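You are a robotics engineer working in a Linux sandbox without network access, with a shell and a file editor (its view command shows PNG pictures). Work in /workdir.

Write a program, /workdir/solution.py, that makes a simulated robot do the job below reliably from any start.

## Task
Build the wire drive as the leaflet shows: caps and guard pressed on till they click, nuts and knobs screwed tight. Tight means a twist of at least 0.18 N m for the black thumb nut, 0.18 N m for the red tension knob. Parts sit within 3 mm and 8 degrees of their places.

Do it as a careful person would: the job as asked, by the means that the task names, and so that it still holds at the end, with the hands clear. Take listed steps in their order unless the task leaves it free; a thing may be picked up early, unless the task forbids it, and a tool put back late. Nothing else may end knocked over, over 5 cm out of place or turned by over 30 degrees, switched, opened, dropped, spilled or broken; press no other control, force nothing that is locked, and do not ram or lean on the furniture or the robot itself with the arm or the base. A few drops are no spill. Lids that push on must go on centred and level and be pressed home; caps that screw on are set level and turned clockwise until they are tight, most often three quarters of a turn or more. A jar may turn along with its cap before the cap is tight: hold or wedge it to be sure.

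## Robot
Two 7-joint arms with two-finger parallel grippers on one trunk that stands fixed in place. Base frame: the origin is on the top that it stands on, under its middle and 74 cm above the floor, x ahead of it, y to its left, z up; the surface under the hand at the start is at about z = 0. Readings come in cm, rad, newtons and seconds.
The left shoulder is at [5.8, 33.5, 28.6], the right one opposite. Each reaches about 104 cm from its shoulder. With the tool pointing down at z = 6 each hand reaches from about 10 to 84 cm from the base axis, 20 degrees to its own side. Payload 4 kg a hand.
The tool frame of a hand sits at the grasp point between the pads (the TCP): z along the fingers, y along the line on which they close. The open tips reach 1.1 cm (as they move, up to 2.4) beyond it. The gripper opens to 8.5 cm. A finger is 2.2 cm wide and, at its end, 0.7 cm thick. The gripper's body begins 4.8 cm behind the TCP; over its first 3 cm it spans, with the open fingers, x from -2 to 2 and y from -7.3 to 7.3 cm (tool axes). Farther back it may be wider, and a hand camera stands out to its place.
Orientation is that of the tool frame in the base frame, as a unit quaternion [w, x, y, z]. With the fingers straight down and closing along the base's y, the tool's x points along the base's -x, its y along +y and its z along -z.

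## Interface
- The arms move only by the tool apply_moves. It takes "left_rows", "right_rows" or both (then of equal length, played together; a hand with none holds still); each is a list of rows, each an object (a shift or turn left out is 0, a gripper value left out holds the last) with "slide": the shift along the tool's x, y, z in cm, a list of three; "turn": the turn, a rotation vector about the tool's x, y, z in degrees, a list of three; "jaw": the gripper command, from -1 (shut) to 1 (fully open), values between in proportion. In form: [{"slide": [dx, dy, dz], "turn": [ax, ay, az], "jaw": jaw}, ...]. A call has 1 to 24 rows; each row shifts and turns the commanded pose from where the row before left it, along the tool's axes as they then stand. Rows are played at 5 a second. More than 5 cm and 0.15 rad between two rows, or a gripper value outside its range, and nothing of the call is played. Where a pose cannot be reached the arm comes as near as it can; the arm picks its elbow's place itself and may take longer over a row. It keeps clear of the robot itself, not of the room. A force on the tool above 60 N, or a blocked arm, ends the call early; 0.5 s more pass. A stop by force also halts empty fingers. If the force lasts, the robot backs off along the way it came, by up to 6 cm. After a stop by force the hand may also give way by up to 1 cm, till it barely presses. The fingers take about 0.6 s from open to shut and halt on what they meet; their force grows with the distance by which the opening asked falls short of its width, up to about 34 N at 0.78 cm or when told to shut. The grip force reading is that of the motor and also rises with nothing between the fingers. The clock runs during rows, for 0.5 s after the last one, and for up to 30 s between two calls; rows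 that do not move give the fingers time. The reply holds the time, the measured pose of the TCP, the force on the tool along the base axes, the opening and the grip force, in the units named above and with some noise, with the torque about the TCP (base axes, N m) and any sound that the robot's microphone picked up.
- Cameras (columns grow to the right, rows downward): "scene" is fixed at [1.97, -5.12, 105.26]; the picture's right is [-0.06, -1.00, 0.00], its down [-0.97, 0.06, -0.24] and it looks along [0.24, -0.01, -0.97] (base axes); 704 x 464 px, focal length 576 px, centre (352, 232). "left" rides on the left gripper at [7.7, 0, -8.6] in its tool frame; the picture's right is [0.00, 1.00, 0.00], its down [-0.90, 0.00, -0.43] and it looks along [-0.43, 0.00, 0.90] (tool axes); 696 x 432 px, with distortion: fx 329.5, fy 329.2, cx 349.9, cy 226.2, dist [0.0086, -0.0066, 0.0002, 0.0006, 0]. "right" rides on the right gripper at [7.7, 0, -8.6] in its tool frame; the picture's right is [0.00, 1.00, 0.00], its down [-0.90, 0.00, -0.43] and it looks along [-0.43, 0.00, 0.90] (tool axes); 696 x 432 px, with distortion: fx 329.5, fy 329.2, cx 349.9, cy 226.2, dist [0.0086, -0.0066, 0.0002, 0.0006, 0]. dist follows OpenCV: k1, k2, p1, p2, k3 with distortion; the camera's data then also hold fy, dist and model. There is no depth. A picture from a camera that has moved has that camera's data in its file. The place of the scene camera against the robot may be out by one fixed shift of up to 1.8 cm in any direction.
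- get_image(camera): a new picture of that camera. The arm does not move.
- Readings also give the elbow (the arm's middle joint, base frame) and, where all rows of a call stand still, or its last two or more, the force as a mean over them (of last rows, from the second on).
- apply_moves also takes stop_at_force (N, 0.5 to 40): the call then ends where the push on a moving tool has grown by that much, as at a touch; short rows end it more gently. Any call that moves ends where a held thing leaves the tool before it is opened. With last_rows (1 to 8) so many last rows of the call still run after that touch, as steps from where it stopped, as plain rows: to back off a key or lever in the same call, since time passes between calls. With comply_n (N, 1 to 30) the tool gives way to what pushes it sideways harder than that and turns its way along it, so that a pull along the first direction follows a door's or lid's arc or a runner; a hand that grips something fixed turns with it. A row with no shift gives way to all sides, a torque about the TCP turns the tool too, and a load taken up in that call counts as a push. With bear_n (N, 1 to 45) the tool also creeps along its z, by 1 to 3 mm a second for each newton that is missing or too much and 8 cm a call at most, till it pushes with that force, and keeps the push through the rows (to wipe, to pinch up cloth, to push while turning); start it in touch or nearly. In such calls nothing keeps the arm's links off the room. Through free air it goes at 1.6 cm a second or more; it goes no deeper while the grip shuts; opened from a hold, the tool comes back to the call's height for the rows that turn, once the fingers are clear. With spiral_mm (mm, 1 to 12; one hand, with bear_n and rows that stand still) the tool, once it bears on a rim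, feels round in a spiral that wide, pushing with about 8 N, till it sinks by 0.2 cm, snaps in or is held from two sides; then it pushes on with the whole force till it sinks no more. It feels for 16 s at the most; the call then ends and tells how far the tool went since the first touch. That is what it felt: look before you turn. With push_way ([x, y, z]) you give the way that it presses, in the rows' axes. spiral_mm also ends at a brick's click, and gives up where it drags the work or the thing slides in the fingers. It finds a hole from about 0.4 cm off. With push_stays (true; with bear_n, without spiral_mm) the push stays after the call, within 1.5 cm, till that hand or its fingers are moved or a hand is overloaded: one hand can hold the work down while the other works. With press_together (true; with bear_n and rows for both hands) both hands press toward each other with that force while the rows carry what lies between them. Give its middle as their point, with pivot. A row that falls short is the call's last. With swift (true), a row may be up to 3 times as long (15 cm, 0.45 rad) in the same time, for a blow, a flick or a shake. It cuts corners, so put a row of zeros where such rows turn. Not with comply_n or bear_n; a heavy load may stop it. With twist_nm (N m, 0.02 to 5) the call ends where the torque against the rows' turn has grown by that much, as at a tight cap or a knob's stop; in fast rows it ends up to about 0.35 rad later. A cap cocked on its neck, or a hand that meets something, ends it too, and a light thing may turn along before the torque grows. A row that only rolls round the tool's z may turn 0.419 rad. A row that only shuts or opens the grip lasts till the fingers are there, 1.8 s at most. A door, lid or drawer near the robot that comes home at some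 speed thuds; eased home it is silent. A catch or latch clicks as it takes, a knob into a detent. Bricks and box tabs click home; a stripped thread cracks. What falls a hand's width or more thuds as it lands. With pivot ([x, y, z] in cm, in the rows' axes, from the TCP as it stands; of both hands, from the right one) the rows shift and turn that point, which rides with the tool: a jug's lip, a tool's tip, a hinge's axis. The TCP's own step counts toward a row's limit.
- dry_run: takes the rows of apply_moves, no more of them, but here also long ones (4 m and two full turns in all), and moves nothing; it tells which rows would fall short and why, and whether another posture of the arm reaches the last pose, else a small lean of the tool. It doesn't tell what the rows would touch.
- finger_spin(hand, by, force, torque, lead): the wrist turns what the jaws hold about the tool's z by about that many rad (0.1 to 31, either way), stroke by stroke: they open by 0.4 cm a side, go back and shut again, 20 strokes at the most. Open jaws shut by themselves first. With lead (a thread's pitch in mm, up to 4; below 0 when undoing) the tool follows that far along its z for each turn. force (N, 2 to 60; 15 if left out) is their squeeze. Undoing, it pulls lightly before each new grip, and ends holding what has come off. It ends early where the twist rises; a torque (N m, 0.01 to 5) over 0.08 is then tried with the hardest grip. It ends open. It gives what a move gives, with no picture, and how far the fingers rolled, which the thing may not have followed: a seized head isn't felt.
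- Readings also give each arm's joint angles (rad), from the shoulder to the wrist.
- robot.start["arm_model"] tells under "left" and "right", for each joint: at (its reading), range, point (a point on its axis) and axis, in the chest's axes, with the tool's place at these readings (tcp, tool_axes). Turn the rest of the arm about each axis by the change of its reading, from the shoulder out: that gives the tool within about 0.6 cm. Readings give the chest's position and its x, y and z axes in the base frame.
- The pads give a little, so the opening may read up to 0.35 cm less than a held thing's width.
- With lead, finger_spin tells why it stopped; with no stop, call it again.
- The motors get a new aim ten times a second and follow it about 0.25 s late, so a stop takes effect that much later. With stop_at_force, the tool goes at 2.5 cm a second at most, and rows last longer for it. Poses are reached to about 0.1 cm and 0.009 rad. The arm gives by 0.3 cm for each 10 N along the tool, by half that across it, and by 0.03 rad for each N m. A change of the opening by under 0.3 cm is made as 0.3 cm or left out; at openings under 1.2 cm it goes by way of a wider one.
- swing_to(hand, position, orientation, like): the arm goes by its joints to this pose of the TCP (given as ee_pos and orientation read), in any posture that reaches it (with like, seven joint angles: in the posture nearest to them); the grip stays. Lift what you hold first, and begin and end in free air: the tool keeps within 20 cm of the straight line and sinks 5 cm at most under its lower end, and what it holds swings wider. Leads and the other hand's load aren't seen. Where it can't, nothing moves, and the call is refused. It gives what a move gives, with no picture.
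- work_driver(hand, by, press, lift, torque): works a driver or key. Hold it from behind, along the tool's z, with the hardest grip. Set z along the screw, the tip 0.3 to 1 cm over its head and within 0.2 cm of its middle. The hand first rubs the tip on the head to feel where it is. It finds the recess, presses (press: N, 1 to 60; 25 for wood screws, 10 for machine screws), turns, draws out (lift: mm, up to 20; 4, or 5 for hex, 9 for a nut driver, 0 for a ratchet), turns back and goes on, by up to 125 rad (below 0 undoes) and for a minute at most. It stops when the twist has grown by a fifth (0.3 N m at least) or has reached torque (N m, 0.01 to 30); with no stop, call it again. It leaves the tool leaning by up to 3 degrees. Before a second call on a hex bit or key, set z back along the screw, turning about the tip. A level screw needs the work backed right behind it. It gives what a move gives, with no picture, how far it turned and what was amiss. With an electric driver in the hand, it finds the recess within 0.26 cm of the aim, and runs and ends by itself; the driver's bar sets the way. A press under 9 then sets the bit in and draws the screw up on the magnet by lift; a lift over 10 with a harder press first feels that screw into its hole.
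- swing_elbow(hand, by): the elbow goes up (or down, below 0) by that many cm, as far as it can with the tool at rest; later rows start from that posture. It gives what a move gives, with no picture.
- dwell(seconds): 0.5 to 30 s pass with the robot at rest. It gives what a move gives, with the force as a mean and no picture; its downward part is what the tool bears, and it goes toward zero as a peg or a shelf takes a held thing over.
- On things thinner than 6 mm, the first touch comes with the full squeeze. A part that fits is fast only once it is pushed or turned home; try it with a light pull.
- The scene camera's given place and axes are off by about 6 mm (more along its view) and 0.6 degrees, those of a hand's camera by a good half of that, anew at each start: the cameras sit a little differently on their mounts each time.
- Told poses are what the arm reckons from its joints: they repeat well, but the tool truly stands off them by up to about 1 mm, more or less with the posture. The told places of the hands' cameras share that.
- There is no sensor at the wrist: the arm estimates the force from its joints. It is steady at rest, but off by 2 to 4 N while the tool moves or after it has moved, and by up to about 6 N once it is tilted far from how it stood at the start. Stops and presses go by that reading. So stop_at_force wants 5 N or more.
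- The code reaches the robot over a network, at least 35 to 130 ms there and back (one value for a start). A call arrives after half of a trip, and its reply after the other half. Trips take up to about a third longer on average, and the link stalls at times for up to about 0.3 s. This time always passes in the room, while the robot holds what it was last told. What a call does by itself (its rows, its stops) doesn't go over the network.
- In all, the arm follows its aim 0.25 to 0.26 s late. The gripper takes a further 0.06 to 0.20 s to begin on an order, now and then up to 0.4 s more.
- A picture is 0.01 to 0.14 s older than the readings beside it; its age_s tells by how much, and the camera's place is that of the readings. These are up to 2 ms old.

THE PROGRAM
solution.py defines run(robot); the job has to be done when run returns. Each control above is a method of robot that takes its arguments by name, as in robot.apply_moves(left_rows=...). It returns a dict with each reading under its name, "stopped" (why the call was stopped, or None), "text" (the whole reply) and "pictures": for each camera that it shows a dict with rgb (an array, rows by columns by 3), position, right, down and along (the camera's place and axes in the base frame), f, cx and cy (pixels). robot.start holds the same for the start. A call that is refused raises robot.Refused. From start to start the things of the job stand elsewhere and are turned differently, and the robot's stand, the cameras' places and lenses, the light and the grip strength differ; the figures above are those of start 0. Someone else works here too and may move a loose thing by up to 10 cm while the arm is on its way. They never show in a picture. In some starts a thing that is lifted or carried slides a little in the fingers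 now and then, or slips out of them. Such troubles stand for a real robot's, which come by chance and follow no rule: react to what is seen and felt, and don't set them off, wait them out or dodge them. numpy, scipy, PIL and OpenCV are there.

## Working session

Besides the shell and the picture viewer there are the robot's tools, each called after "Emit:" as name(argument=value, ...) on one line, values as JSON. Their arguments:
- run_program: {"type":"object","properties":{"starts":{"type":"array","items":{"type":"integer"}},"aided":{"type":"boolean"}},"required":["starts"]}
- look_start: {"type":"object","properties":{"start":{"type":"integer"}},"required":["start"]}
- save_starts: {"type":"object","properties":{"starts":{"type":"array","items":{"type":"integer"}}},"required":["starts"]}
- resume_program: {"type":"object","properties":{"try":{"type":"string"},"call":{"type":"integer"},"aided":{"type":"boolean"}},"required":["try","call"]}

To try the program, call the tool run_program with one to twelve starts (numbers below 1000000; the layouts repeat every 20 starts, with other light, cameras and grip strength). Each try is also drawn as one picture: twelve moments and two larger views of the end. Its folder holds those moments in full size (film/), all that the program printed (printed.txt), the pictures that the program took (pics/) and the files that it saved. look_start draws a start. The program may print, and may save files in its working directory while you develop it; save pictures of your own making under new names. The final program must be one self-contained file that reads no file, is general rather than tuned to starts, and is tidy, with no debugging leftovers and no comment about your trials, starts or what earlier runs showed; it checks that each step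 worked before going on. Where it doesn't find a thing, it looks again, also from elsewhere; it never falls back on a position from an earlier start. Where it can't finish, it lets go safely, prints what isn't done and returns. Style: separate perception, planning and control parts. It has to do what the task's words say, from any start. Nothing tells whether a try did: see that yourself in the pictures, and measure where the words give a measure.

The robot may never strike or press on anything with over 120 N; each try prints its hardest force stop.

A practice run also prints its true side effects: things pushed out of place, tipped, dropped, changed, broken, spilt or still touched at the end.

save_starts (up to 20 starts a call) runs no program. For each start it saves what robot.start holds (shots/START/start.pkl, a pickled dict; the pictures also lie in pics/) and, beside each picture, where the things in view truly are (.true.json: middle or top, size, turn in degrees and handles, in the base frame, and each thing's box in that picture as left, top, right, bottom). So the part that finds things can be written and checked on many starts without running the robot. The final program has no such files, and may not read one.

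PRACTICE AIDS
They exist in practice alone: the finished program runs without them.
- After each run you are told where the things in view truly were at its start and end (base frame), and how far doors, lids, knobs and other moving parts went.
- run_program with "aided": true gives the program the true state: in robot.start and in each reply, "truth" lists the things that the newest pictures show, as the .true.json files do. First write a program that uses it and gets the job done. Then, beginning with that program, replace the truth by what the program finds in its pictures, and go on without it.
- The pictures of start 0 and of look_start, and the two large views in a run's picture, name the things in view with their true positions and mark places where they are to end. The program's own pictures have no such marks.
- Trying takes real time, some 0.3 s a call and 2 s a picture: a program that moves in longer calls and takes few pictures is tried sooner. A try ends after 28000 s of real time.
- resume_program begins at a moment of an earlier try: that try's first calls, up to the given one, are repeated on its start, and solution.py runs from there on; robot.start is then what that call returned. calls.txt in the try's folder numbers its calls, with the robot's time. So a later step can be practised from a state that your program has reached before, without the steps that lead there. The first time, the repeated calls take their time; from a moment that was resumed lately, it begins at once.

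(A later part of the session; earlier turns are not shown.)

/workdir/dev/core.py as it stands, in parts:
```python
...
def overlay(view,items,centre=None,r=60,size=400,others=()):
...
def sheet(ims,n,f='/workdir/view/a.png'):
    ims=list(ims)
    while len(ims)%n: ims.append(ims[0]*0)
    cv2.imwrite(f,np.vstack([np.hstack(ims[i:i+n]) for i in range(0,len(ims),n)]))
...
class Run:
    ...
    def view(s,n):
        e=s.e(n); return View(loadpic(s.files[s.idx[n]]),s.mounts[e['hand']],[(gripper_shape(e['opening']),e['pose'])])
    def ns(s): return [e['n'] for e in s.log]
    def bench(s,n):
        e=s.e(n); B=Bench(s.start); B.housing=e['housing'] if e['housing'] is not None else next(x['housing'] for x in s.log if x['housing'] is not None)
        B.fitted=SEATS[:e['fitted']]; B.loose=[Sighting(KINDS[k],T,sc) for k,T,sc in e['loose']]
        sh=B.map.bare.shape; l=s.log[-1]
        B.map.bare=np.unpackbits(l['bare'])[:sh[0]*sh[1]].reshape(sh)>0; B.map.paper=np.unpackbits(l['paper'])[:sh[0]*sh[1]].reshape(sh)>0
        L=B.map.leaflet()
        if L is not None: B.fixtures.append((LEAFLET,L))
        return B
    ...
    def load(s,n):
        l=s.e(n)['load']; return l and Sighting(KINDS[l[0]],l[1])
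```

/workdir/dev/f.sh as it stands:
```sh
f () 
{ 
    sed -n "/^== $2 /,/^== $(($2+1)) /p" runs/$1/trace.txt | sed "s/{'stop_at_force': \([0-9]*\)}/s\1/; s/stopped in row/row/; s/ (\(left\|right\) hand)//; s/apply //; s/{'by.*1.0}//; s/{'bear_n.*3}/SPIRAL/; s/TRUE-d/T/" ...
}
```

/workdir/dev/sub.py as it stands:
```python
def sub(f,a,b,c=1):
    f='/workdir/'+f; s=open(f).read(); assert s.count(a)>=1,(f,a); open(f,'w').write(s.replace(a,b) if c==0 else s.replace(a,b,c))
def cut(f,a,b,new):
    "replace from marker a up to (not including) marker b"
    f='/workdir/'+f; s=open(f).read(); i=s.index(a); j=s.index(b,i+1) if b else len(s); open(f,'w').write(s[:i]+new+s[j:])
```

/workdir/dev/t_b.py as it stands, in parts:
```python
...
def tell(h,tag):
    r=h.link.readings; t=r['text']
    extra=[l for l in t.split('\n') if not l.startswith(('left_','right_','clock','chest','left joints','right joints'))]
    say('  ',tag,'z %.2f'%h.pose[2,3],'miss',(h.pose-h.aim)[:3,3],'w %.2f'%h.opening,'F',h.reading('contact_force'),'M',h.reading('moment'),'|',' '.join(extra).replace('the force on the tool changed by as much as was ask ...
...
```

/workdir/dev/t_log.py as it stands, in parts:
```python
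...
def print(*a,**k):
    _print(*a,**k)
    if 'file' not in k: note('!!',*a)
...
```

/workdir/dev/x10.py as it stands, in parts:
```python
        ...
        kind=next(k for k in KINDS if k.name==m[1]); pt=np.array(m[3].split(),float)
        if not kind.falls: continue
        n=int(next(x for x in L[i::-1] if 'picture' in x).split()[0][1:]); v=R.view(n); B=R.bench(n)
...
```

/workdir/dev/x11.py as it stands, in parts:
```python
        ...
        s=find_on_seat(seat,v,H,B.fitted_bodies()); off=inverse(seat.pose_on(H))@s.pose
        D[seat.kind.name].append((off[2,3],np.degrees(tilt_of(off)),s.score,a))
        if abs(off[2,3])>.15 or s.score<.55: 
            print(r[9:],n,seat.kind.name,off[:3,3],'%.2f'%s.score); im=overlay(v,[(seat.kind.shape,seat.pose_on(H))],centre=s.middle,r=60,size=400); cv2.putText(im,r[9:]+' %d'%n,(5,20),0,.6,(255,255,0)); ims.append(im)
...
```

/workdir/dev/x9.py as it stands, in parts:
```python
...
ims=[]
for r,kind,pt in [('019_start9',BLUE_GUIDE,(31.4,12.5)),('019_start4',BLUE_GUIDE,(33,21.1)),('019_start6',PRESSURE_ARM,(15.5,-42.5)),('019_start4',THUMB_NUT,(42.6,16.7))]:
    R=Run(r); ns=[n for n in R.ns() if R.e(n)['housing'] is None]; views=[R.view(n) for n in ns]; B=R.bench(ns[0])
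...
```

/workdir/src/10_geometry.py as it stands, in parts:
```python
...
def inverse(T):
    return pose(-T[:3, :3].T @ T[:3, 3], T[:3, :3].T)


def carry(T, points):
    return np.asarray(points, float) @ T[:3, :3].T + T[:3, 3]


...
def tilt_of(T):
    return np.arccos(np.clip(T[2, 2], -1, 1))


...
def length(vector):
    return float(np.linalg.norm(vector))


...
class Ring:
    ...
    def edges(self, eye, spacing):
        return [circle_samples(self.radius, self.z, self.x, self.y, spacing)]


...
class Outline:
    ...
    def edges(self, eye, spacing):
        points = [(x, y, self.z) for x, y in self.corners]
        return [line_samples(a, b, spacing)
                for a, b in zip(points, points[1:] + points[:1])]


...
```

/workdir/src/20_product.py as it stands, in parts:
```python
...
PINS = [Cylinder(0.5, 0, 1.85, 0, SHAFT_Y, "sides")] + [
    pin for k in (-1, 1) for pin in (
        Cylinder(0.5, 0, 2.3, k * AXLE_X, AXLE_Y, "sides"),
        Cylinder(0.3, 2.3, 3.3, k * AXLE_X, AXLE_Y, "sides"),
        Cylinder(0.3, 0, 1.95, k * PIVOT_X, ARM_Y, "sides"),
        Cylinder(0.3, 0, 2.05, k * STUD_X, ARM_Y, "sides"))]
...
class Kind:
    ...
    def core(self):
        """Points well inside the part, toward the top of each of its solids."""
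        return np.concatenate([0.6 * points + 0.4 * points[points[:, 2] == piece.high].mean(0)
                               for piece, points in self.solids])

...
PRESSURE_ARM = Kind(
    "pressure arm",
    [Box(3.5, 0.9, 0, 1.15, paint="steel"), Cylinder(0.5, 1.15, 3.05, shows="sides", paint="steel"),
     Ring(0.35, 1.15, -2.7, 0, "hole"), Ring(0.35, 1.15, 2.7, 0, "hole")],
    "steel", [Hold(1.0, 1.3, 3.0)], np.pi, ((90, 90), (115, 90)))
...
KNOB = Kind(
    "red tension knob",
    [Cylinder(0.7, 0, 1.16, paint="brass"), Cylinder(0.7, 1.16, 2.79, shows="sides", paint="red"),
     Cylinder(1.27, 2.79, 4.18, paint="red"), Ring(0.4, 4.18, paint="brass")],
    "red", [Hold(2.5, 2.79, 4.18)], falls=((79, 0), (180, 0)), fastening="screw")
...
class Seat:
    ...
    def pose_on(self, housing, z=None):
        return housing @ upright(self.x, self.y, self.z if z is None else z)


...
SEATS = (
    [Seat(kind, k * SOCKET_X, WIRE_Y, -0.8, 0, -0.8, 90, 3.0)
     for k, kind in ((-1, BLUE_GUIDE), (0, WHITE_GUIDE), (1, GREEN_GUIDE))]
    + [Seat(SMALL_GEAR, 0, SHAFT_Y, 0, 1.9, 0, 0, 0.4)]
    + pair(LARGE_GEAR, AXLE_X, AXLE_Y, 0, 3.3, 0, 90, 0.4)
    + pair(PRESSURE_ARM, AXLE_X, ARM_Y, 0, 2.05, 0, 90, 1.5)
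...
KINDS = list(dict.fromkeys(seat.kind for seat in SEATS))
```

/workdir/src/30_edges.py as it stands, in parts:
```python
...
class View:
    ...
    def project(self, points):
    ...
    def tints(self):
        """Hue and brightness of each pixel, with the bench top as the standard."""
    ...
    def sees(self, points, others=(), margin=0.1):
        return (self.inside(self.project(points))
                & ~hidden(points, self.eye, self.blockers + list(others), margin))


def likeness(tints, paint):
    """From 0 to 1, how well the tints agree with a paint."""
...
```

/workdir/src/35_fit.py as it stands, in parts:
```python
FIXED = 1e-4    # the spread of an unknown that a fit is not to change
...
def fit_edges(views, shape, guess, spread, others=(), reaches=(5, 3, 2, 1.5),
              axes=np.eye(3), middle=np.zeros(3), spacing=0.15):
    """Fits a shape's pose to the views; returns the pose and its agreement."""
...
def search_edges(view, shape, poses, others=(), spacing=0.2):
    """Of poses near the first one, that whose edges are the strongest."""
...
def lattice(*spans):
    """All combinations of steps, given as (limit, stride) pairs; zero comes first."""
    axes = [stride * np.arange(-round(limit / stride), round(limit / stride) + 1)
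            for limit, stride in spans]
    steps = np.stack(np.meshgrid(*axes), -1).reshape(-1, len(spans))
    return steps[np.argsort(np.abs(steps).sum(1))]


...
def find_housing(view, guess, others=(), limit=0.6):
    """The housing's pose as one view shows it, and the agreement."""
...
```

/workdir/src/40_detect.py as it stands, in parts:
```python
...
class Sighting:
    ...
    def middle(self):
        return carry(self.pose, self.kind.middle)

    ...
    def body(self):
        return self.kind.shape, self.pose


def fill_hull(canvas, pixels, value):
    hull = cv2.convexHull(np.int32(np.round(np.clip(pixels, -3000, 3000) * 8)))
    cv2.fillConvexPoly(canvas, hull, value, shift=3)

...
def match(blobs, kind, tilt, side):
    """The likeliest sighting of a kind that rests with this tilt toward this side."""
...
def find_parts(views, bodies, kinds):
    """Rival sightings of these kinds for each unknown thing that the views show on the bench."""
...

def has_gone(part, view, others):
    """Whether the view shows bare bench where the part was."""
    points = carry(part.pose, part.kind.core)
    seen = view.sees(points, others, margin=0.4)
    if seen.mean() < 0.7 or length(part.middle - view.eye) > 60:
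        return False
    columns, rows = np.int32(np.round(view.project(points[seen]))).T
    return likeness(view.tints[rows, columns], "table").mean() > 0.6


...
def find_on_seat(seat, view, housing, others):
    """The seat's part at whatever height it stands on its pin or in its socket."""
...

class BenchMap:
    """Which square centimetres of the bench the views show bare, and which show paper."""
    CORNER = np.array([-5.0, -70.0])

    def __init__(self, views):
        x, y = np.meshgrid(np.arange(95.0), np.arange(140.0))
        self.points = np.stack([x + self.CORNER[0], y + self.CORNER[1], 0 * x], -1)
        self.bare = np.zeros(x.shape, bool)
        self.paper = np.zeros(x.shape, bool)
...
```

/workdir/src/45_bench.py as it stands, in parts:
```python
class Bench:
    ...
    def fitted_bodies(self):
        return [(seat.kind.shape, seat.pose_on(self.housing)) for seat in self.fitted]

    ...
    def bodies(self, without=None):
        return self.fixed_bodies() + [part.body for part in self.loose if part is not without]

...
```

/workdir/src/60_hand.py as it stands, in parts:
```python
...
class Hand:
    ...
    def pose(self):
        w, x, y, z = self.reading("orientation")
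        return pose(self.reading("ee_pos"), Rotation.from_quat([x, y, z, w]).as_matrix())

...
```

View /workdir/view/a.png

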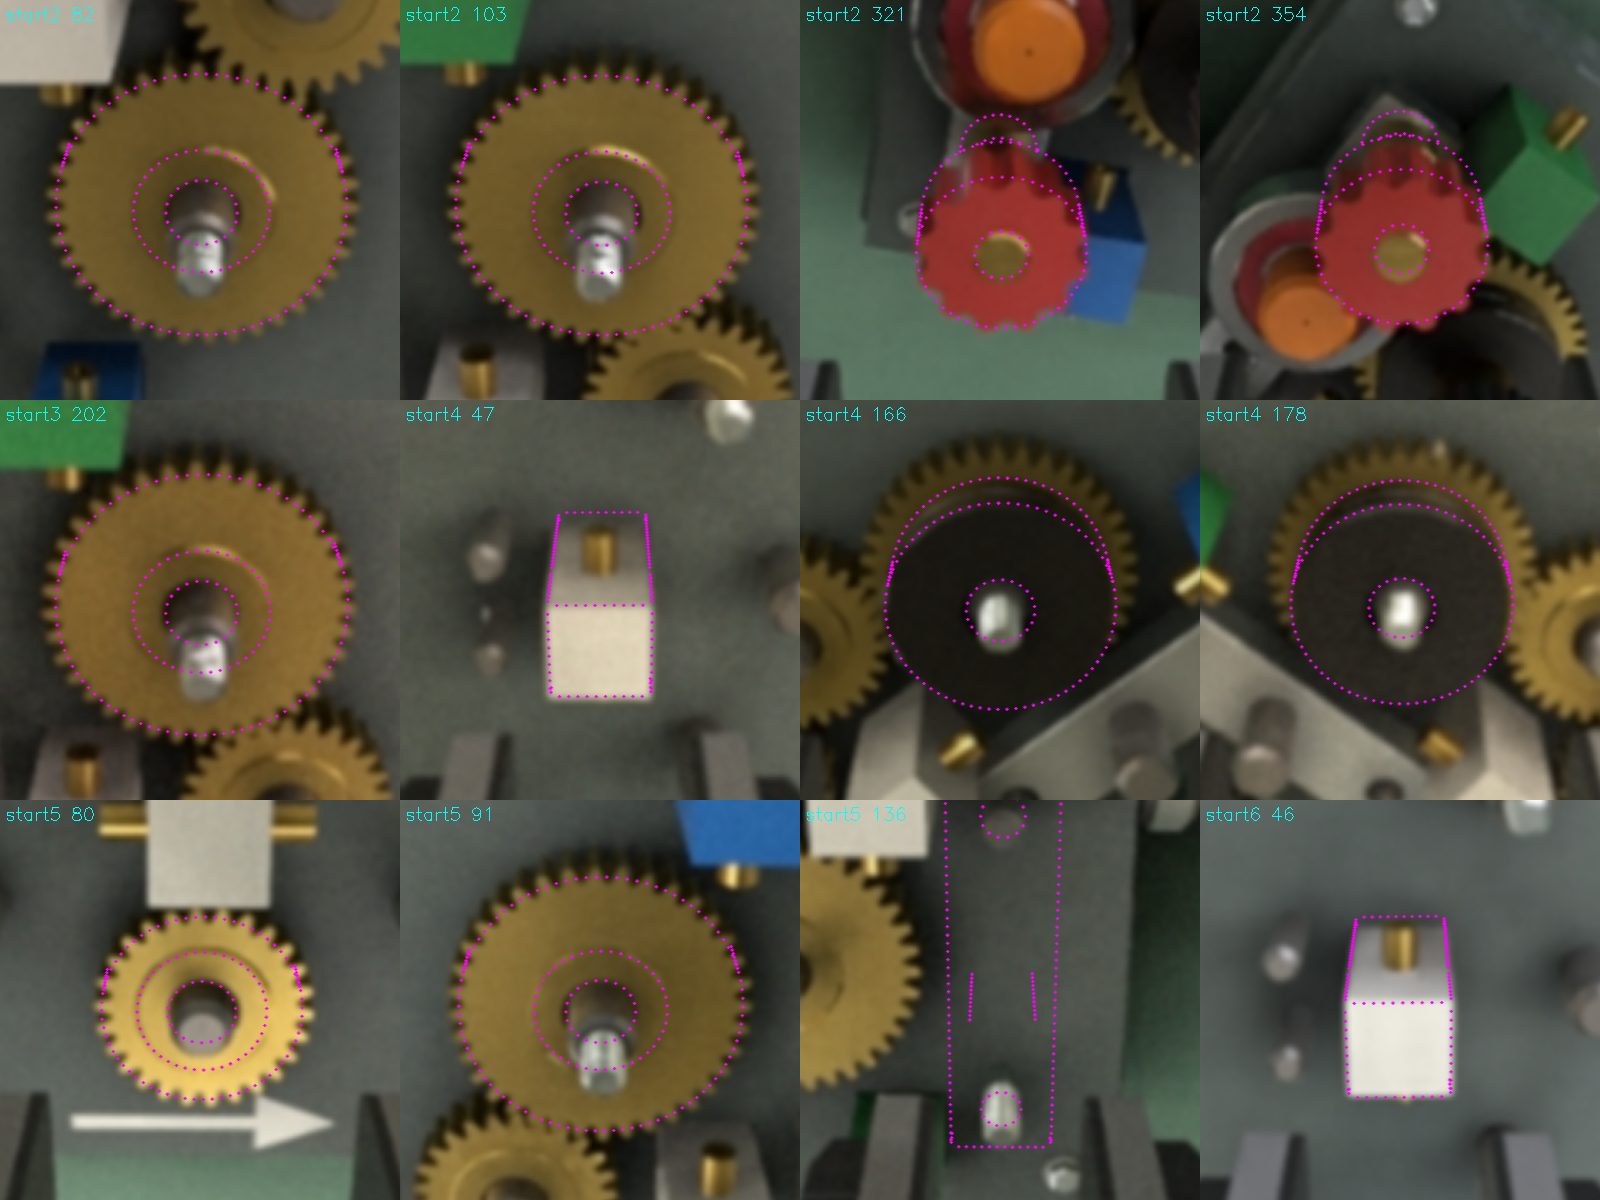

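```bash
cd /workdir && cat > dev/x12.py <<'E'
exec(open('/workdir/dev/core.py').read())
import re,collections
np.set_printoptions(precision=2,suppress=True)
D=collections.defaultdict(list); P=collections.defaultdict(list)
def paint(s,v,others):
    pts=carry(s.pose,s.kind.core); own=np.concatenate([[piece.paint]*len(p) for piece,p in s.kind.solids])
    return 0
for r in sorted(glob.glob('runs/%s*'%sys.argv[1])):
    R=Run(r[5:]); L=open(r+'/trace.txt').read().split('\n')
    for i,l in enumerate(L):
        if not l.startswith('  onseat'): continue
        n=int(next(x for x in L[i::-1] if 'picture' in x).split()[0][1:]); v=R.view(n); B=R.bench(n); k=len(B.fitted)
        if k>17: continue
        B.fitted=SEATS[:k+1]; seat=SEATS[k+1]
        H,a=find_housing(v,B.housing,B.fitted_bodies(),.2)
        if v.sees(carry(seat.pose_on(H),seat.kind.core),B.fitted_bodies()).mean()<.7: continue
        s=find_on_seat(seat,v,H,B.fitted_bodies()); off=inverse(seat.pose_on(H))@s.pose
        D[seat.kind.name].append((off[2,3],s.score))
for k,v in D.items():
    a=np.array(v); print(k,len(v),'scores',np.sort(a[:,1])[-6:],'z',a[np.argsort(a[:,1]),0][-6:])
E
python3 dev/x12.py 019
```

```text
white wire guide 10 scores [0.43 0.43 0.43 0.44 0.45 0.56] z [ 0.72 -0.05 -0.04 -0.02 -0.02 -0.05]
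green wire guide 10 scores [0.4  0.42 0.42 0.42 0.44 0.63] z [-0.05 -0.04 -0.05 -0.05 -0.01 -0.04]
large gear 20 scores [0.2  0.23 0.23 0.27 0.29 0.37] z [0.64 0.12 0.29 1.73 0.59 0.33]
pressure arm 16 scores [0.39 0.39 0.4  0.42 0.44 0.54] z [ 0.72  0.66  0.69  0.66  0.67 -0.07]
grooved feed roll 18 scores [0.37 0.37 0.37 0.37 0.38 0.43] z [-0.07  0.04  0.04 -0.07 -0.07 -0.07]
pressure roll 9 scores [0.38 0.39 0.39 0.4  0.42 0.44] z [0.34 1.17 1.22 0.45 0.99 1.33]
axle cap 16 scores [0.54 0.55 0.59 0.59 0.6  0.64] z [ 0.31  0.18  0.05 -0.   -0.16 -0.15]
black thumb nut 16 scores [0.35 0.36 0.36 0.37 0.38 0.46] z [0.68 1.03 0.95 1.1  0.84 0.46]
red tension knob 1 scores [0.22] z [-0.08]
```

```bash
cd /workdir && python3 - <<'E'
exec(open('/workdir/dev/sub.py').read())
cut('src/40_detect.py','def has_gone','class BenchMap','''def share_showing(paint, part, view, others):
    """How much of the part's place shows this paint; 0 if the view cannot tell."""
    points = carry(part.pose, part.kind.core)
    seen = view.sees(points, others, margin=0.2)
    if seen.mean() < 0.5 or length(part.middle - view.eye) > 60:
        return 0.0
    columns, rows = np.int32(np.round(view.project(points[seen]))).T
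    return float(likeness(view.tints[rows, columns], paint).mean())


def has_gone(part, view, others):
    return share_showing("table", part, view, others) > 0.65


def refine(part, view, others):
    """A loose part as a close view shows it; the score is the agreement of its edges."""
    turns = part.kind.period or tilt_of(part.pose) > 0.1
    spread = (0.4, 0.4, FIXED, FIXED, FIXED, 0.15 if turns else FIXED)
    return Sighting(part.kind, *fit_edges([view], part.kind.shape, part.pose, spread, others,
                                          (8, 5, 3, 2, 1.5), middle=part.kind.middle))


def refine_held(load, view, tool):
    """A part in the fingers, in the tool's frame.

    One view cannot tell a shift across the pads from one along the fingers, so
    a small shift is taken as the first, and a large one as a slide.
    """
    def fit(guess, across, along):
        spread = (across, 0.1, along, FIXED, FIXED, 0.05 if load.kind.period else FIXED)
        T, agreed = fit_edges([view], load.kind.shape, guess, spread, (), (4, 3, 2, 1.5),
                              tool[:3, :3], load.kind.middle)
        return Sighting(load.kind, inverse(tool) @ T, agreed)

    poses = [tool @ pose((0, aside, slide)) @ load.pose
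             for aside, slide in lattice((0.1, 0.05), (0.7, 0.05))]
    slid = fit(search_edges(view, load.kind.shape, poses), FIXED, 0.2)
    return slid if abs(slid.middle[2] - load.middle[2]) > 0.13 else fit(tool @ load.pose, 0.1, FIXED)


def find_on_seat(seat, view, housing, others):
    """The seat's part at whatever height it stands on its pin or in its socket."""
    kind, others = seat.kind, others + [(PINS, housing)]
    poses = [seat.pose_on(housing, z) for z in np.arange(seat.z, seat.entry + 0.1, 0.08)]
    spread = (0.02, 0.02, 0.2, 0.02, 0.02, 0.03 if kind.period else FIXED)
    T, agreed = fit_edges([view], kind.shape, search_edges(view, kind.shape, poses, others),
                          spread, others, (3, 2, 1.5))
    seen = Sighting(kind, T, agreed)
    return seen if share_showing(kind.paint, seen, view, []) > 0.3 else replace(seen, score=0.0)


''')
E
sed -i 's/D\[seat.kind.name\].append((off\[2,3\],s.score))/D[seat.kind.name].append((share_showing(seat.kind.paint,s,v,[]),s.score))/' dev/x12.py
sed -i 's/s.score,a))/s.score,a,share_showing(seat.kind.paint,s,v,[])))/; s/abs(off\[2,3\])>.15/abs(off[2,3])>.25/' dev/x11.py
python3 dev/x12.py 019; python3 dev/x11.py 019
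cat > dev/x13.py <<'E'
exec(open('/workdir/dev/core.py').read())
import collections
np.set_printoptions(precision=2,suppress=True)
D=collections.defaultdict(list)
for r in sorted(glob.glob('runs/%s*'%sys.argv[1])):
    R=Run(r[5:]); last=None
    for n in R.ns():
        e=R.e(n); l=R.load(n); first=l and not last; last=l
        if not first: continue
        s=refine_held(l,R.view(n),e['pose']); d=s.middle-l.middle; D[l.kind.name].append((*d,s.score))
        if abs(d[2])>.01 or s.score<.55 or abs(d[0])>.12: print(r[9:],n,l.kind.name,d,'%.2f'%s.score,'lean %.0f'%np.degrees(np.arccos(-e['pose'][2,2])))
for k,v in D.items():
    a=np.array(v); print(k,len(v),'min',a.min(0),'med',np.median(a,0),'max',a.max(0))
E
python3 dev/x13.py 019
```

```text
white wire guide 10 scores [0.43 0.43 0.43 0.44 0.45 0.56] z [0.92 0.41 0.47 0.5  0.5  0.5 ]
green wire guide 10 scores [0. 0. 0. 0. 0. 0.] z [0. 0. 0. 0. 0. 0.]
large gear 20 scores [0. 0. 0. 0. 0. 0.] z [0. 0. 0. 0. 0. 0.]
pressure arm 16 scores [0.34 0.34 0.35 0.35 0.36 0.4 ] z [0.54 0.96 0.99 1.   0.87 1.  ]
grooved feed roll 18 scores [0. 0. 0. 0. 0. 0.] z [0. 0. 0. 0. 0. 0.]
pressure roll 9 scores [0. 0. 0. 0. 0. 0.] z [0.01 0.11 0.12 0.01 0.04 0.05]
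axle cap 16 scores [0. 0. 0. 0. 0. 0.] z [0. 0. 0. 0. 0. 0.]
black thumb nut 16 scores [0.35 0.36 0.36 0.37 0.38 0.46] z [0.78 0.66 0.6  0.74 0.74 0.7 ]
red tension knob 1 scores [0.] z [0.]
start2 354 red tension knob [-0.02 -0.01  0.29] 0.77
start3 101 large gear [ 0.   -0.    0.26] 0.62
start5 136 pressure arm [-0.01 -0.02  1.65] 0.39
start7 101 large gear [0.   0.   0.25] 0.65
start9 114 large gear [ 0.   -0.01  0.26] 0.62
start9 137 pressure arm [ 0.04 -0.01  0.88] 0.73
start9 371 red tension knob [-0.   -0.    0.26] 0.75
blue wire guide 10 min [-0.01  0.27  0.83  0.85  0.69] med [0.08 0.65 0.87 0.91 0.75] max [0.11 1.41 0.95 0.96 0.75]
white wire guide 10 min [0.08 0.81 0.87 0.8  0.66] med [0.13 1.35 0.9  0.87 0.74] max [0.22 1.71 0.96 0.96 0.75]
green wire guide 10 min [0.02 0.09 0.79 0.77 0.68] med [0.05 0.63 0.87 0.91 0.72] max [0.12 1.02 0.95 0.97 0.75]
small gear 10 min [-0.15  0.82  0.63  0.88  0.89] med [-0.01  1.07  0.69  0.92  1.  ] max [0.15 1.73 0.71 0.97 1.  ]
large gear 20 min [-0.19  0.22  0.59  0.73  0.94] med [0.16 0.67 0.65 0.87 0.95] max [0.26 1.95 0.7  0.95 0.98]
pressure arm 20 min [-0.06  0.15  0.39  0.82  0.97] med [-0.01  0.72  0.97  0.88  1.  ] max [1.65 2.29 1.   0.93 1.  ]
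grooved feed roll 18 min [-0.06  0.45  0.71  0.64  0.73] med [0.01 0.9  0.92 0.87 1.  ] max [0.12 1.9  0.99 0.99 1.  ]
pressure roll 18 min [-0.06  1.11  0.87  0.84  0.9 ] med [0.01 1.58 0.96 0.9  1.  ] max [0.13 2.33 0.99 0.95 1.  ]
gear guard 8 min [0.02 0.07 0.82 0.85 1.  ] med [0.04 0.21 0.85 0.89 1.  ] max [0.05 0.41 0.87 0.91 1.  ]
axle cap 16 min [-0.12  0.27  0.8   0.79  1.  ] med [-0.09  1.06  0.85  0.87  1.  ] max [-0.01  1.7   0.91  0.93  1.  ]
black thumb nut 15 min [-0.02  0.28  0.63  0.62  0.83] med [0.06 0.63 0.83 0.78 0.87] max [0.12 1.05 0.88 0.9  0.89]
red tension knob 18 min [0.03 0.09 0.67 0.65 0.92] med [0.11 0.84 0.75 0.85 0.93] max [0.29 1.08 0.79 0.92 0.95]
start0 74 green wire guide [ 0.   -0.    0.23] 1.00 lean 0
start0 334 red tension knob [-0.   -0.07  0.15] 0.85 lean 34
start0 357 red tension knob [0.   0.04 0.17] 0.80 lean 44
start10 133 pressure arm [ 0.   -0.05  0.14] 0.78 lean 0
start10 177 grooved feed roll [0.   0.07 0.17] 0.90 lean 0
start10 335 red tension knob [0.   0.09 0.15] 0.80 lean 39
start10 345 red tension knob [ 0.   -0.09  0.14] 0.59 lean 0
start10 372 red tension knob [ 0.   -0.04  0.36] 0.58 lean 0
start2 77 large gear [ 0.02 -0.08 -0.  ] 0.54 lean 0
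start2 98 large gear [-0.   -0.09 -0.14] 0.64 lean 0
start2 131 pressure arm [-0.    0.12 -0.15] 0.65 lean 0
start2 165 grooved feed roll [-0.   -0.05 -0.16] 0.57 lean 0
start2 314 red tension knob [-0.    0.18 -0.16] 0.58 lean 0
start2 327 red tension knob [-0.    0.05 -0.14] 0.80 lean 20
start2 347 red tension knob [-0.    0.11 -0.14] 0.61 lean nan
start3 41 blue wire guide [-0.   -0.03  0.14] 1.00 lean 0
start3 63 white wire guide [0.   0.03 0.13] 0.88 lean 0
start3 402 red tension knob [-0.   -0.02 -0.2 ] 0.52 lean 44
start3 412 red tension knob [-0.   -0.02 -0.15] 0.65 lean 0
start4 173 grooved feed roll [-0.   -0.11 -0.17] 0.66 lean 0
start4 277 axle cap [ 0.   -0.04  0.16] 0.91 lean 0
start4 358 red tension knob [-0.    0.04 -0.24] 0.76 lean 34
start5 65 small gear [-0.    0.01 -0.15] 0.63 lean 25
start5 86 large gear [0.   0.03 0.14] 0.57 lean 0
start6 30 blue wire guide [-0.   -0.12 -0.14] 0.85 lean 0
start6 74 large gear [ 0.   -0.1  -0.19] 0.67 lean 0
start6 86 large gear [-0.   -0.15 -0.19] 0.64 lean 35
start6 152 pressure arm [0.   0.04 0.27] 0.73 lean 0
start7 41 white wire guide [ 0.   -0.02  0.14] 0.94 lean 15
start7 62 green wire guide [-0.    0.02 -0.17] 0.82 lean 0
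start7 120 pressure arm [0.   0.15 0.34] 0.81 lean 0
start7 250 axle cap [ 0.   -0.02 -0.17] 0.91 lean 0
start8 41 white wire guide [0.   0.11 0.19] 0.92 lean 0
start8 123 pressure arm [ 0.12 -0.06 -0.  ] 0.88 lean 0
start8 201 pressure roll [-0.   -0.03 -0.13] 0.83 lean 25
start8 211 pressure roll [ 0.   -0.04  0.34] 0.92 lean 0
start8 302 black thumb nut [0.   0.   0.38] 0.88 lean 0
start9 65 green wire guide [-0.   -0.05 -0.14] 0.85 lean 5
start9 143 pressure arm [0.   0.12 0.17] 0.73 lean 30
start9 222 gear guard [-0.   -0.04 -0.21] 0.81 lean 20
start9 316 red tension knob [-0.    0.02 -0.14] 0.68 lean 5
start9 327 red tension knob [-0.    0.01 -0.25] 0.54 lean 44
start9 337 red tension knob [-0.06 -0.01 -0.  ] 0.53 lean 0
start9 354 red tension knob [0.   0.11 0.17] 0.74 lean 34
blue wire guide 12 min [-0.1  -0.12 -0.14  0.83] med [-0.01  0.02  0.    0.92] max [0.02 0.07 0.14 1.  ]
white wire guide 13 min [-0.08 -0.13 -0.    0.82] med [-0.03  0.01 -0.    0.98] max [0.04 0.11 0.19 1.  ]
green wire guide 13 min [-0.09 -0.08 -0.17  0.8 ] med [-0.02  0.    0.    0.85] max [0.04 0.07 0.23 1.  ]
small gear 14 min [-0.08 -0.16 -0.15  0.61] med [-0.03  0.01 -0.    0.68] max [ 0.06  0.09 -0.    0.75]
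large gear 25 min [-0.06 -0.15 -0.19  0.54] med [-0.    0.03 -0.    0.61] max [0.06 0.09 0.14 0.68]
pressure arm 25 min [-0.07 -0.07 -0.15  0.65] med [-0.    0.01  0.    0.88] max [0.12 0.15 0.34 0.97]
grooved feed roll 25 min [-0.1  -0.13 -0.17  0.57] med [-0.    0.01  0.    0.82] max [0.07 0.1  0.17 0.97]
pressure roll 24 min [-0.09 -0.06 -0.13  0.74] med [-0.02  0.01  0.    0.87] max [0.04 0.11 0.34 0.95]
gear guard 14 min [-0.07 -0.06 -0.21  0.81] med [-0.02  0.01 -0.    0.94] max [0.07 0.09 0.   0.95]
axle cap 20 min [-0.06 -0.06 -0.17  0.83] med [-0.02  0.02 -0.    0.91] max [0.06 0.11 0.16 0.98]
black thumb nut 26 min [-0.06 -0.11 -0.    0.77] med [-0.    0.01 -0.    0.87] max [0.06 0.09 0.38 0.94]
red tension knob 36 min [-0.1  -0.09 -0.25  0.52] med [-0.    0.02  0.    0.66] max [0.05 0.18 0.36 0.85]/workdir/dev/x13.py:11: RuntimeWarning: invalid value encountered in arccos
  if abs(d[2])>.01 or s.score<.55 or abs(d[0])>.12: print(r[9:],n,l.kind.name,d,'%.2f'%s.score,'lean %.0f'%np.degrees(np.arccos(-e['pose'][2,2])))
```

```bash
cd /workdir && cat > dev/x14.py <<'E'
exec(open('/workdir/dev/core.py').read())
ims=[]
for r,n in [('10',372),('7',120),('6',152),('9',337),('2',314),('2',165),('3',402)]:
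    R=Run('019_start'+r); l=R.load(n); v=R.view(n); e=R.e(n); s=refine_held(l,v,e['pose'])
    T=e['pose']@s.pose; im=overlay(v,[(l.kind.shape,T)],centre=carry(T,l.kind.middle),r=110 if l.kind is PRESSURE_ARM else 70); cv2.putText(im,r+' %d'%n,(5,20),0,.6,(255,255,0)); ims.append(im)
R=Run('019_start9'); v=R.view(137); B=R.bench(137); seat=SEATS[len(B.fitted)]; H,a=find_housing(v,B.housing,B.fitted_bodies()+[(seat.kind.shape,seat.pose_on(B.housing))],.2)
ims.append(overlay(v,[(seat.kind.shape,seat.pose_on(H))],r=110))
sheet(ims,4)
E
python3 dev/x14.py
```

```text
(no output)
```

View /workdir/view/a.png

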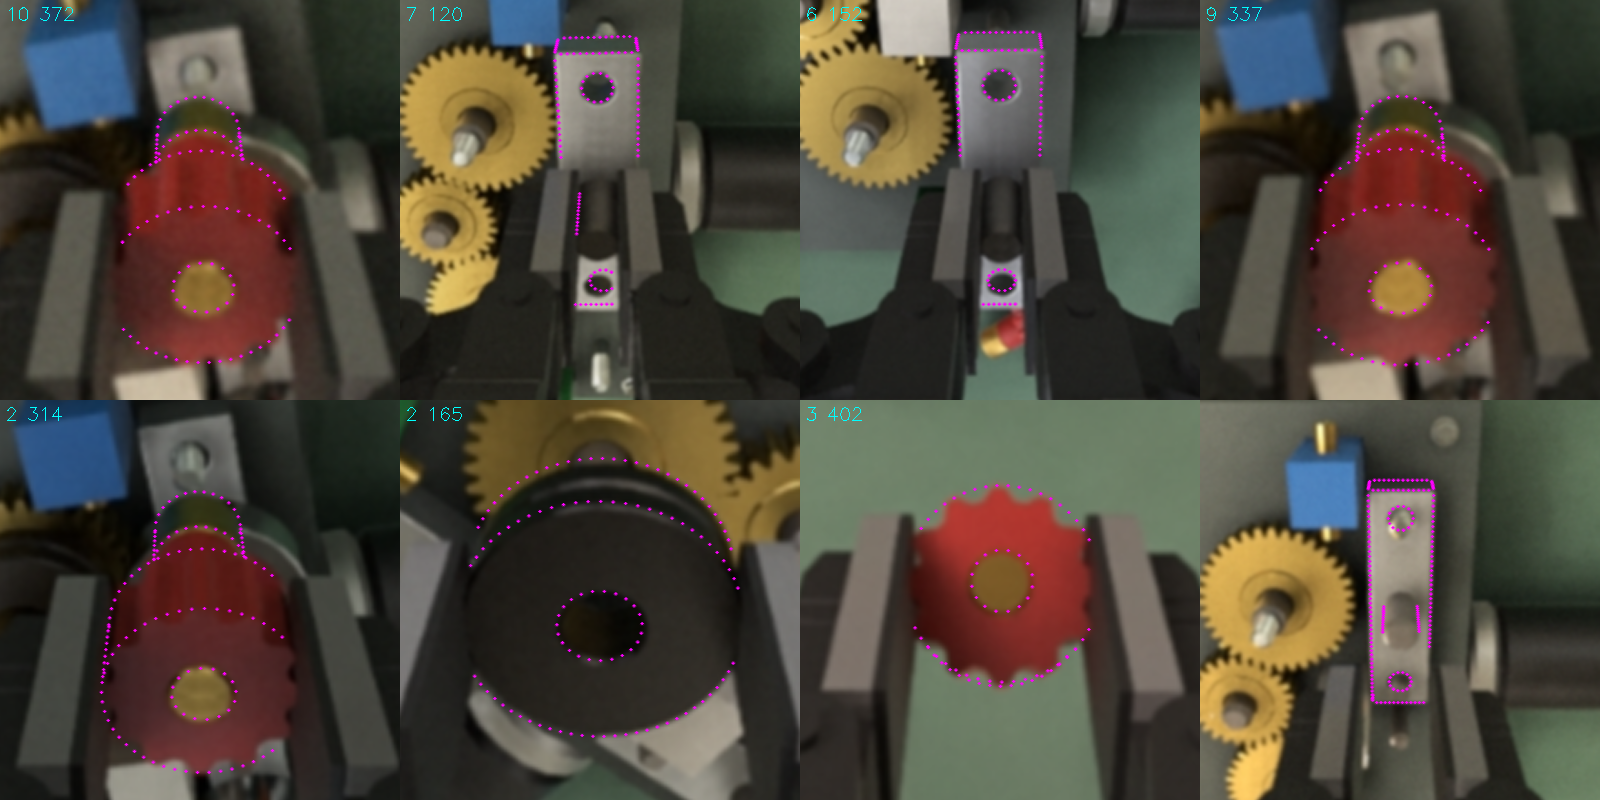

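```bash
cd /workdir && python3 - <<'E'
exec(open('/workdir/dev/sub.py').read())
cut('src/40_detect.py','def refine_held','class BenchMap','''def examine(part, view, others):
    """As refine, but the part may turn out to rest in another way than was thought."""
    rivals = [refine(found, view, others) for found in find_parts([view], others, [part.kind])
              if length(found.middle - part.middle) < 2 and not found.rests_like(part)]
    seen = refine(part, view, others)
    return max([rival for rival in rivals if rival.score > seen.score + 0.15] or [seen],
               key=lambda found: found.score)


def refine_held(load, view, tool):
    """A part in the fingers, in the tool's frame.

    One view can hardly tell a shift across the pads from one along the fingers,
    so a small shift is taken as the first, and a large one as a slide.
    """
    def fit(guess, across, along):
        spread = (across, 0.1, along, FIXED, FIXED, 0.05 if load.kind.period else FIXED)
        T, agreed = fit_edges([view], load.kind.shape, guess, spread, (), (5, 3, 2, 1.5),
                              tool[:3, :3], load.kind.middle)
        return Sighting(load.kind, inverse(tool) @ T, agreed)

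    poses = [tool @ pose((0, aside, slide)) @ load.pose
             for aside, slide in lattice((0.1, 0.05), (0.7, 0.05))]
    firm = fit(tool @ load.pose, 0.1, FIXED)
    slid = fit(search_edges(view, load.kind.shape, poses), FIXED, 0.2)
    slide = (slid.middle - load.middle)[2]
    return slid if not -0.3 < slide < 0.2 and slid.score > firm.score - 0.05 else firm


def find_on_seat(seat, view, housing, others):
    """The seat's part at whatever height it stands on its pin or in its socket."""
    kind, others = seat.kind, others + [(PINS, housing)]
    poses = [seat.pose_on(housing, z) for z in np.arange(seat.z, seat.entry + 0.1, 0.08)]
    spread = (0.02, 0.02, 0.2, 0.02, 0.02, 0.03 if kind.period else FIXED)
    home, other = (
        Sighting(kind, *fit_edges([view], kind.shape, guess, spread, others, (3, 2, 1.5)))
        for guess in (poses[0], search_edges(view, kind.shape, poses, others)))
    seen = other if other.score > home.score + 0.05 else home
    return seen if share_showing(kind.paint, seen, view, []) > 0.3 else replace(seen, score=0.0)


''')
sub('src/40_detect.py','''        return self.kind.shape, self.pose

''','''        return self.kind.shape, self.pose

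    def rests_like(self, other):
        return abs(tilt_of(self.pose) - tilt_of(other.pose)) < 0.1

''')
E
python3 dev/x11.py 019 | cut -c1-150; python3 dev/x13.py 019 2>/dev/null | grep ^start; sed -i 's/if not kind.falls: continue/pass/' dev/x10.py
cat > dev/x15.py <<'E'
exec(open('/workdir/dev/core.py').read())
import re,collections
np.set_printoptions(precision=2,suppress=True)
D=collections.defaultdict(list)
for r in sorted(glob.glob('runs/%s*'%sys.argv[1])):
    R=Run(r[5:]); L=open(r+'/trace.txt').read().split('\n')
    for i,l in enumerate(L):
        m=re.match(r'  seen ([a-z ]+?)(\*\d+)? \[(.*?)\] ([\d.]+)',l)
        if not m: continue
        kind=next(k for k in KINDS if k.name==m[1]); pt=np.array(m[3].split(),float)
        n=int(next(x for x in L[i::-1] if 'picture' in x).split()[0][1:]); v=R.view(n); B=R.bench(n)
        part=min(B.loose,key=lambda p:length(p.middle-pt)); s=examine(part,v,B.bodies(without=part))
        D[kind.name+(m[2] or '')].append(s.score)
        if not s.rests_like(part) or (part.kind is not KNOB and tilt_of(s.pose)>.1): print(r[9:],n,kind.name,np.degrees([tilt_of(part.pose),tilt_of(s.pose)]),m[4],round(s.score,2))
for k,v in D.items(): print(k,len(v),np.percentile(v,[0,10,50,100]))
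E
python3 dev/x15.py 019
```

```text
start5 136 pressure arm [-0.01 -0.02  1.65] 0.39
start7 101 large gear [0.   0.   0.25] 0.65
start9 371 red tension knob [-0.   -0.    0.26] 0.75
blue wire guide 10 min [-0.01  0.32  0.83  0.85  0.69] med [0.07 0.65 0.88 0.91 0.75] max [0.11 1.41 0.95 0.96 0.75]
white wire guide 10 min [0.07 0.61 0.87 0.8  0.66] med [0.12 1.28 0.9  0.87 0.74] max [0.21 1.71 0.96 0.96 0.75]
green wire guide 10 min [-0.01  0.14  0.79  0.77  0.68] med [0.05 0.63 0.87 0.91 0.72] max [0.1  1.02 0.94 0.97 0.75]
small gear 10 min [-0.15  0.37  0.63  0.88  0.89] med [-0.05  1.07  0.69  0.92  1.  ] max [0.15 1.73 0.71 0.97 1.  ]
large gear 20 min [-0.19  0.26  0.58  0.73  0.92] med [0.06 1.05 0.65 0.87 0.95] max [0.25 1.85 0.73 0.95 0.97]
pressure arm 20 min [-0.06  0.15  0.39  0.82  0.97] med [-0.01  0.64  0.97  0.88  1.  ] max [1.65 1.5  1.   0.93 1.  ]
grooved feed roll 18 min [-0.06  0.45  0.75  0.64  0.76] med [0.01 0.94 0.92 0.87 1.  ] max [0.06 1.87 0.98 0.99 1.  ]
pressure roll 18 min [-0.06  1.11  0.89  0.84  0.9 ] med [0.01 1.57 0.95 0.9  1.  ] max [0.12 2.3  0.99 0.95 1.  ]
gear guard 8 min [0.01 0.04 0.81 0.85 1.  ] med [0.02 0.14 0.86 0.89 1.  ] max [0.04 0.3  0.89 0.91 1.  ]
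axle cap 16 min [-0.12  0.27  0.8   0.79  1.  ] med [-0.09  1.06  0.85  0.87  1.  ] max [-0.01  1.7   0.91  0.93  1.  ]
black thumb nut 15 min [-0.02  0.28  0.63  0.62  0.83] med [0.06 0.63 0.83 0.78 0.87] max [0.12 1.05 0.88 0.9  0.89]
red tension knob 18 min [0.03 0.25 0.68 0.65 0.92] med [0.09 0.76 0.74 0.85 0.93] max [0.26 1.06 0.79 0.92 0.95]
start0 74 green wire guide [ 0.   -0.    0.23] 1.00 lean 0
start0 357 red tension knob [0.13 0.04 0.  ] 0.83 lean 44
start10 345 red tension knob [ 0.12 -0.08  0.  ] 0.53 lean 0
start10 372 red tension knob [ 0.   -0.05  0.36] 0.60 lean 0
start2 165 grooved feed roll [-0.12 -0.01  0.  ] 0.86 lean 0
start3 402 red tension knob [-0.16 -0.04 -0.  ] 0.61 lean 44
start4 173 grooved feed roll [-0.12 -0.05  0.  ] 0.68 lean 0
start4 358 red tension knob [-0.15  0.04 -0.  ] 0.76 lean 34
start6 86 large gear [-0.12 -0.14 -0.  ] 0.65 lean 35
start7 62 green wire guide [-0.12  0.03  0.  ] 0.84 lean 0
start8 41 white wire guide [0.14 0.1  0.  ] 0.83 lean 0
start8 123 pressure arm [ 0.12 -0.06 -0.  ] 0.89 lean 0
start8 211 pressure roll [ 0.   -0.04  0.34] 0.92 lean 0
start8 302 black thumb nut [ 0.   -0.    0.38] 0.89 lean 0
start9 222 gear guard [-0.14 -0.03 -0.  ] 0.91 lean 20
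start9 327 red tension knob [-0.19 -0.01 -0.  ] 0.63 lean 44
start9 337 red tension knob [-0.06 -0.01 -0.  ] 0.55 lean 0
start6 129 pressure arm [90.  0.] 0.35 0.99
start9 26 blue wire guide [180. 180.] 0.97 0.98
blue wire guide 12 [0.95 0.96 0.99 1.  ]
white wire guide 13 [0.92 0.93 0.96 0.99]
green wire guide 13 [0.93 0.94 0.97 1.  ]
small gear 15 [0.63 0.65 0.67 0.73]
large gear 26 [0.58 0.64 0.7  0.78]
pressure arm 27 [0.77 0.9  0.96 1.  ]
grooved feed roll 26 [0.85 0.88 0.93 1.  ]
pressure roll 24 [0.82 0.84 0.92 1.  ]
gear guard 14 [0.9  0.9  0.92 0.97]
axle cap 20 [0.81 0.83 0.86 0.93]
black thumb nut 28 [0.26 0.94 0.97 0.99]
red tension knob*79 21 [0.55 0.78 0.85 0.94]
red tension knob 15 [0.78 0.78 0.8  0.83]
pressure arm*90 1 [0.99 0.99 0.99 0.99]
blue wire guide*180 1 [0.98 0.98 0.98 0.98]
```

```bash
cd /workdir && . dev/f.sh; f 019_start4 12 24 | cut -c1-110; for s in 0 2 3 7 8 9 10; do sed -n "/^== 12 /,/^== 13 /p" runs/019_start$s/trace.txt | grep -B1 "part at" | grep -B1 "part at \[ *-\?0\." | head -2 | tr '\n' ' ' | sed "s/{'stop_at_force': \([0-9]*\)}/s\1/"; echo; done
```

```text
== 12 gear guard cpu 17
  grip ('gear guard [ 43.88 -32.2    0.69] 0.80', 'right', 'direct', 'open 4.6', 'lean 0')
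 #212 380s r 9  [ 43.89 -32.22   9.43] h0 w4.55 F [1.1, 0.0, 1.0] 
 #213 picture right
  seen gear guard [ 43.9  -32.33   0.69] 0.94 [ 0.02 -0.13  0.  ] T [-0.1   0.03  0.01] tilt 0
 #214 384s r 13 s8 [ 43.87 -32.28   2.91] h-0 w4.55 F [0.3, -0.4, -1.7] 
 #215 386s r 1  [ 43.83 -32.3    2.91] h-0 w2.88 F [1.1, -0.6, -3.2] 
- insert
 #216 390s r 17  [29.62 -5.85 11.32] h-0 w2.88 F [0.3, 0.0, 0.7] 
 #217 picture right
  held [ 0.01  0.03 -0.  ] [ 0.   -0.03  0.  ] 0.95 T [-0.1  -0.03 -0.  ] tilt 0
  housing [ 0.    0.01 -0.04] 0.06
 #218 390s r 1  [29.55 -5.89  9.44] h0 w2.88 F [1.0, 0.1, -0.2] 
 #219 392s r 3 s6 [29.59 -5.86  9.17] h0 w2.88 F [-1.3, -1.1, 2.8] 
    part at [-0.09 -2.    1.9 ]
 #220 398s r 3 SPIRAL [29.43 -6.1   9.17] h0 w2.88 F [1.9, -0.7, -0.7] row 3: it sank and bears again, or is h
    part at [ 0.14 -2.13  1.9 ]
 #221 399s r 1 s6 [29.4  -6.02  9.15] h0 w2.88 F [2.4, -1.2, 1.2] row 1: FORCE
    part at [ 0.06 -2.16  1.88]
 #222 407s r 3 SPIRAL [29.49 -5.89  9.15] h-0 w2.88 F [1.8, -1.8, -0.9] row 3: it sank and bears again, or is 
    part at [-0.06 -2.09  1.88]
 #223 408s r 1 s6 [29.49 -5.87  9.14] h-0 w2.88 F [0.4, -1.6, 3.1] 
    part at [-0.08 -2.09  1.87]
 #224 415s r 3 SPIRAL [29.41 -6.24  9.21] h0 w2.88 F [1.7, 0.7, -2.3] row 3: it sank and bears again, or is he
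 #224 427s apply r 3 s6 [29.47 -6.03  9.16] h-0 w2.93 F [2.6, -1.1, 1.7]      part at [ 0.03 -2.06  1.87] 
 #201 385s apply r 3 s6 [29.57  3.99  9.25] h-0 w2.96 F [-0.8, 0.2, 0.7]      part at [-0.06 -2.07  1.72] 
 #324 713s apply r 3 s6 [29.61 -5.98  9.15] h-0 w3.00 F [-1.6, -2.7, 0.3]      part at [-0.01 -2.01  1.79] 
 #222 422s apply r 3 s6 [29.61 -5.98  9.23] h0 w2.92 F [-0.7, 0.4, 1.7]      part at [ 0.01 -2.    1.74] 
 #234 433s apply r 3 s6 [29.47 -1.02  9.25] h0 w2.97 F [-0.4, -1.4, 0.4]      part at [ 0.04 -2.01  1.71] 
 #234 434s apply r 3 s6 [ 29.68 -11.03   9.29] h0 w2.96 F [-0.6, 0.1, 1.2]      part at [ 0.06 -2.02  1.75] 
 #223 401s apply r 3 s6 [29.62 -6.02  9.17] h-0 w2.96 F [-0.1, 1.0, 2.3]      part at [ 0.05 -2.03  1.73] 
```

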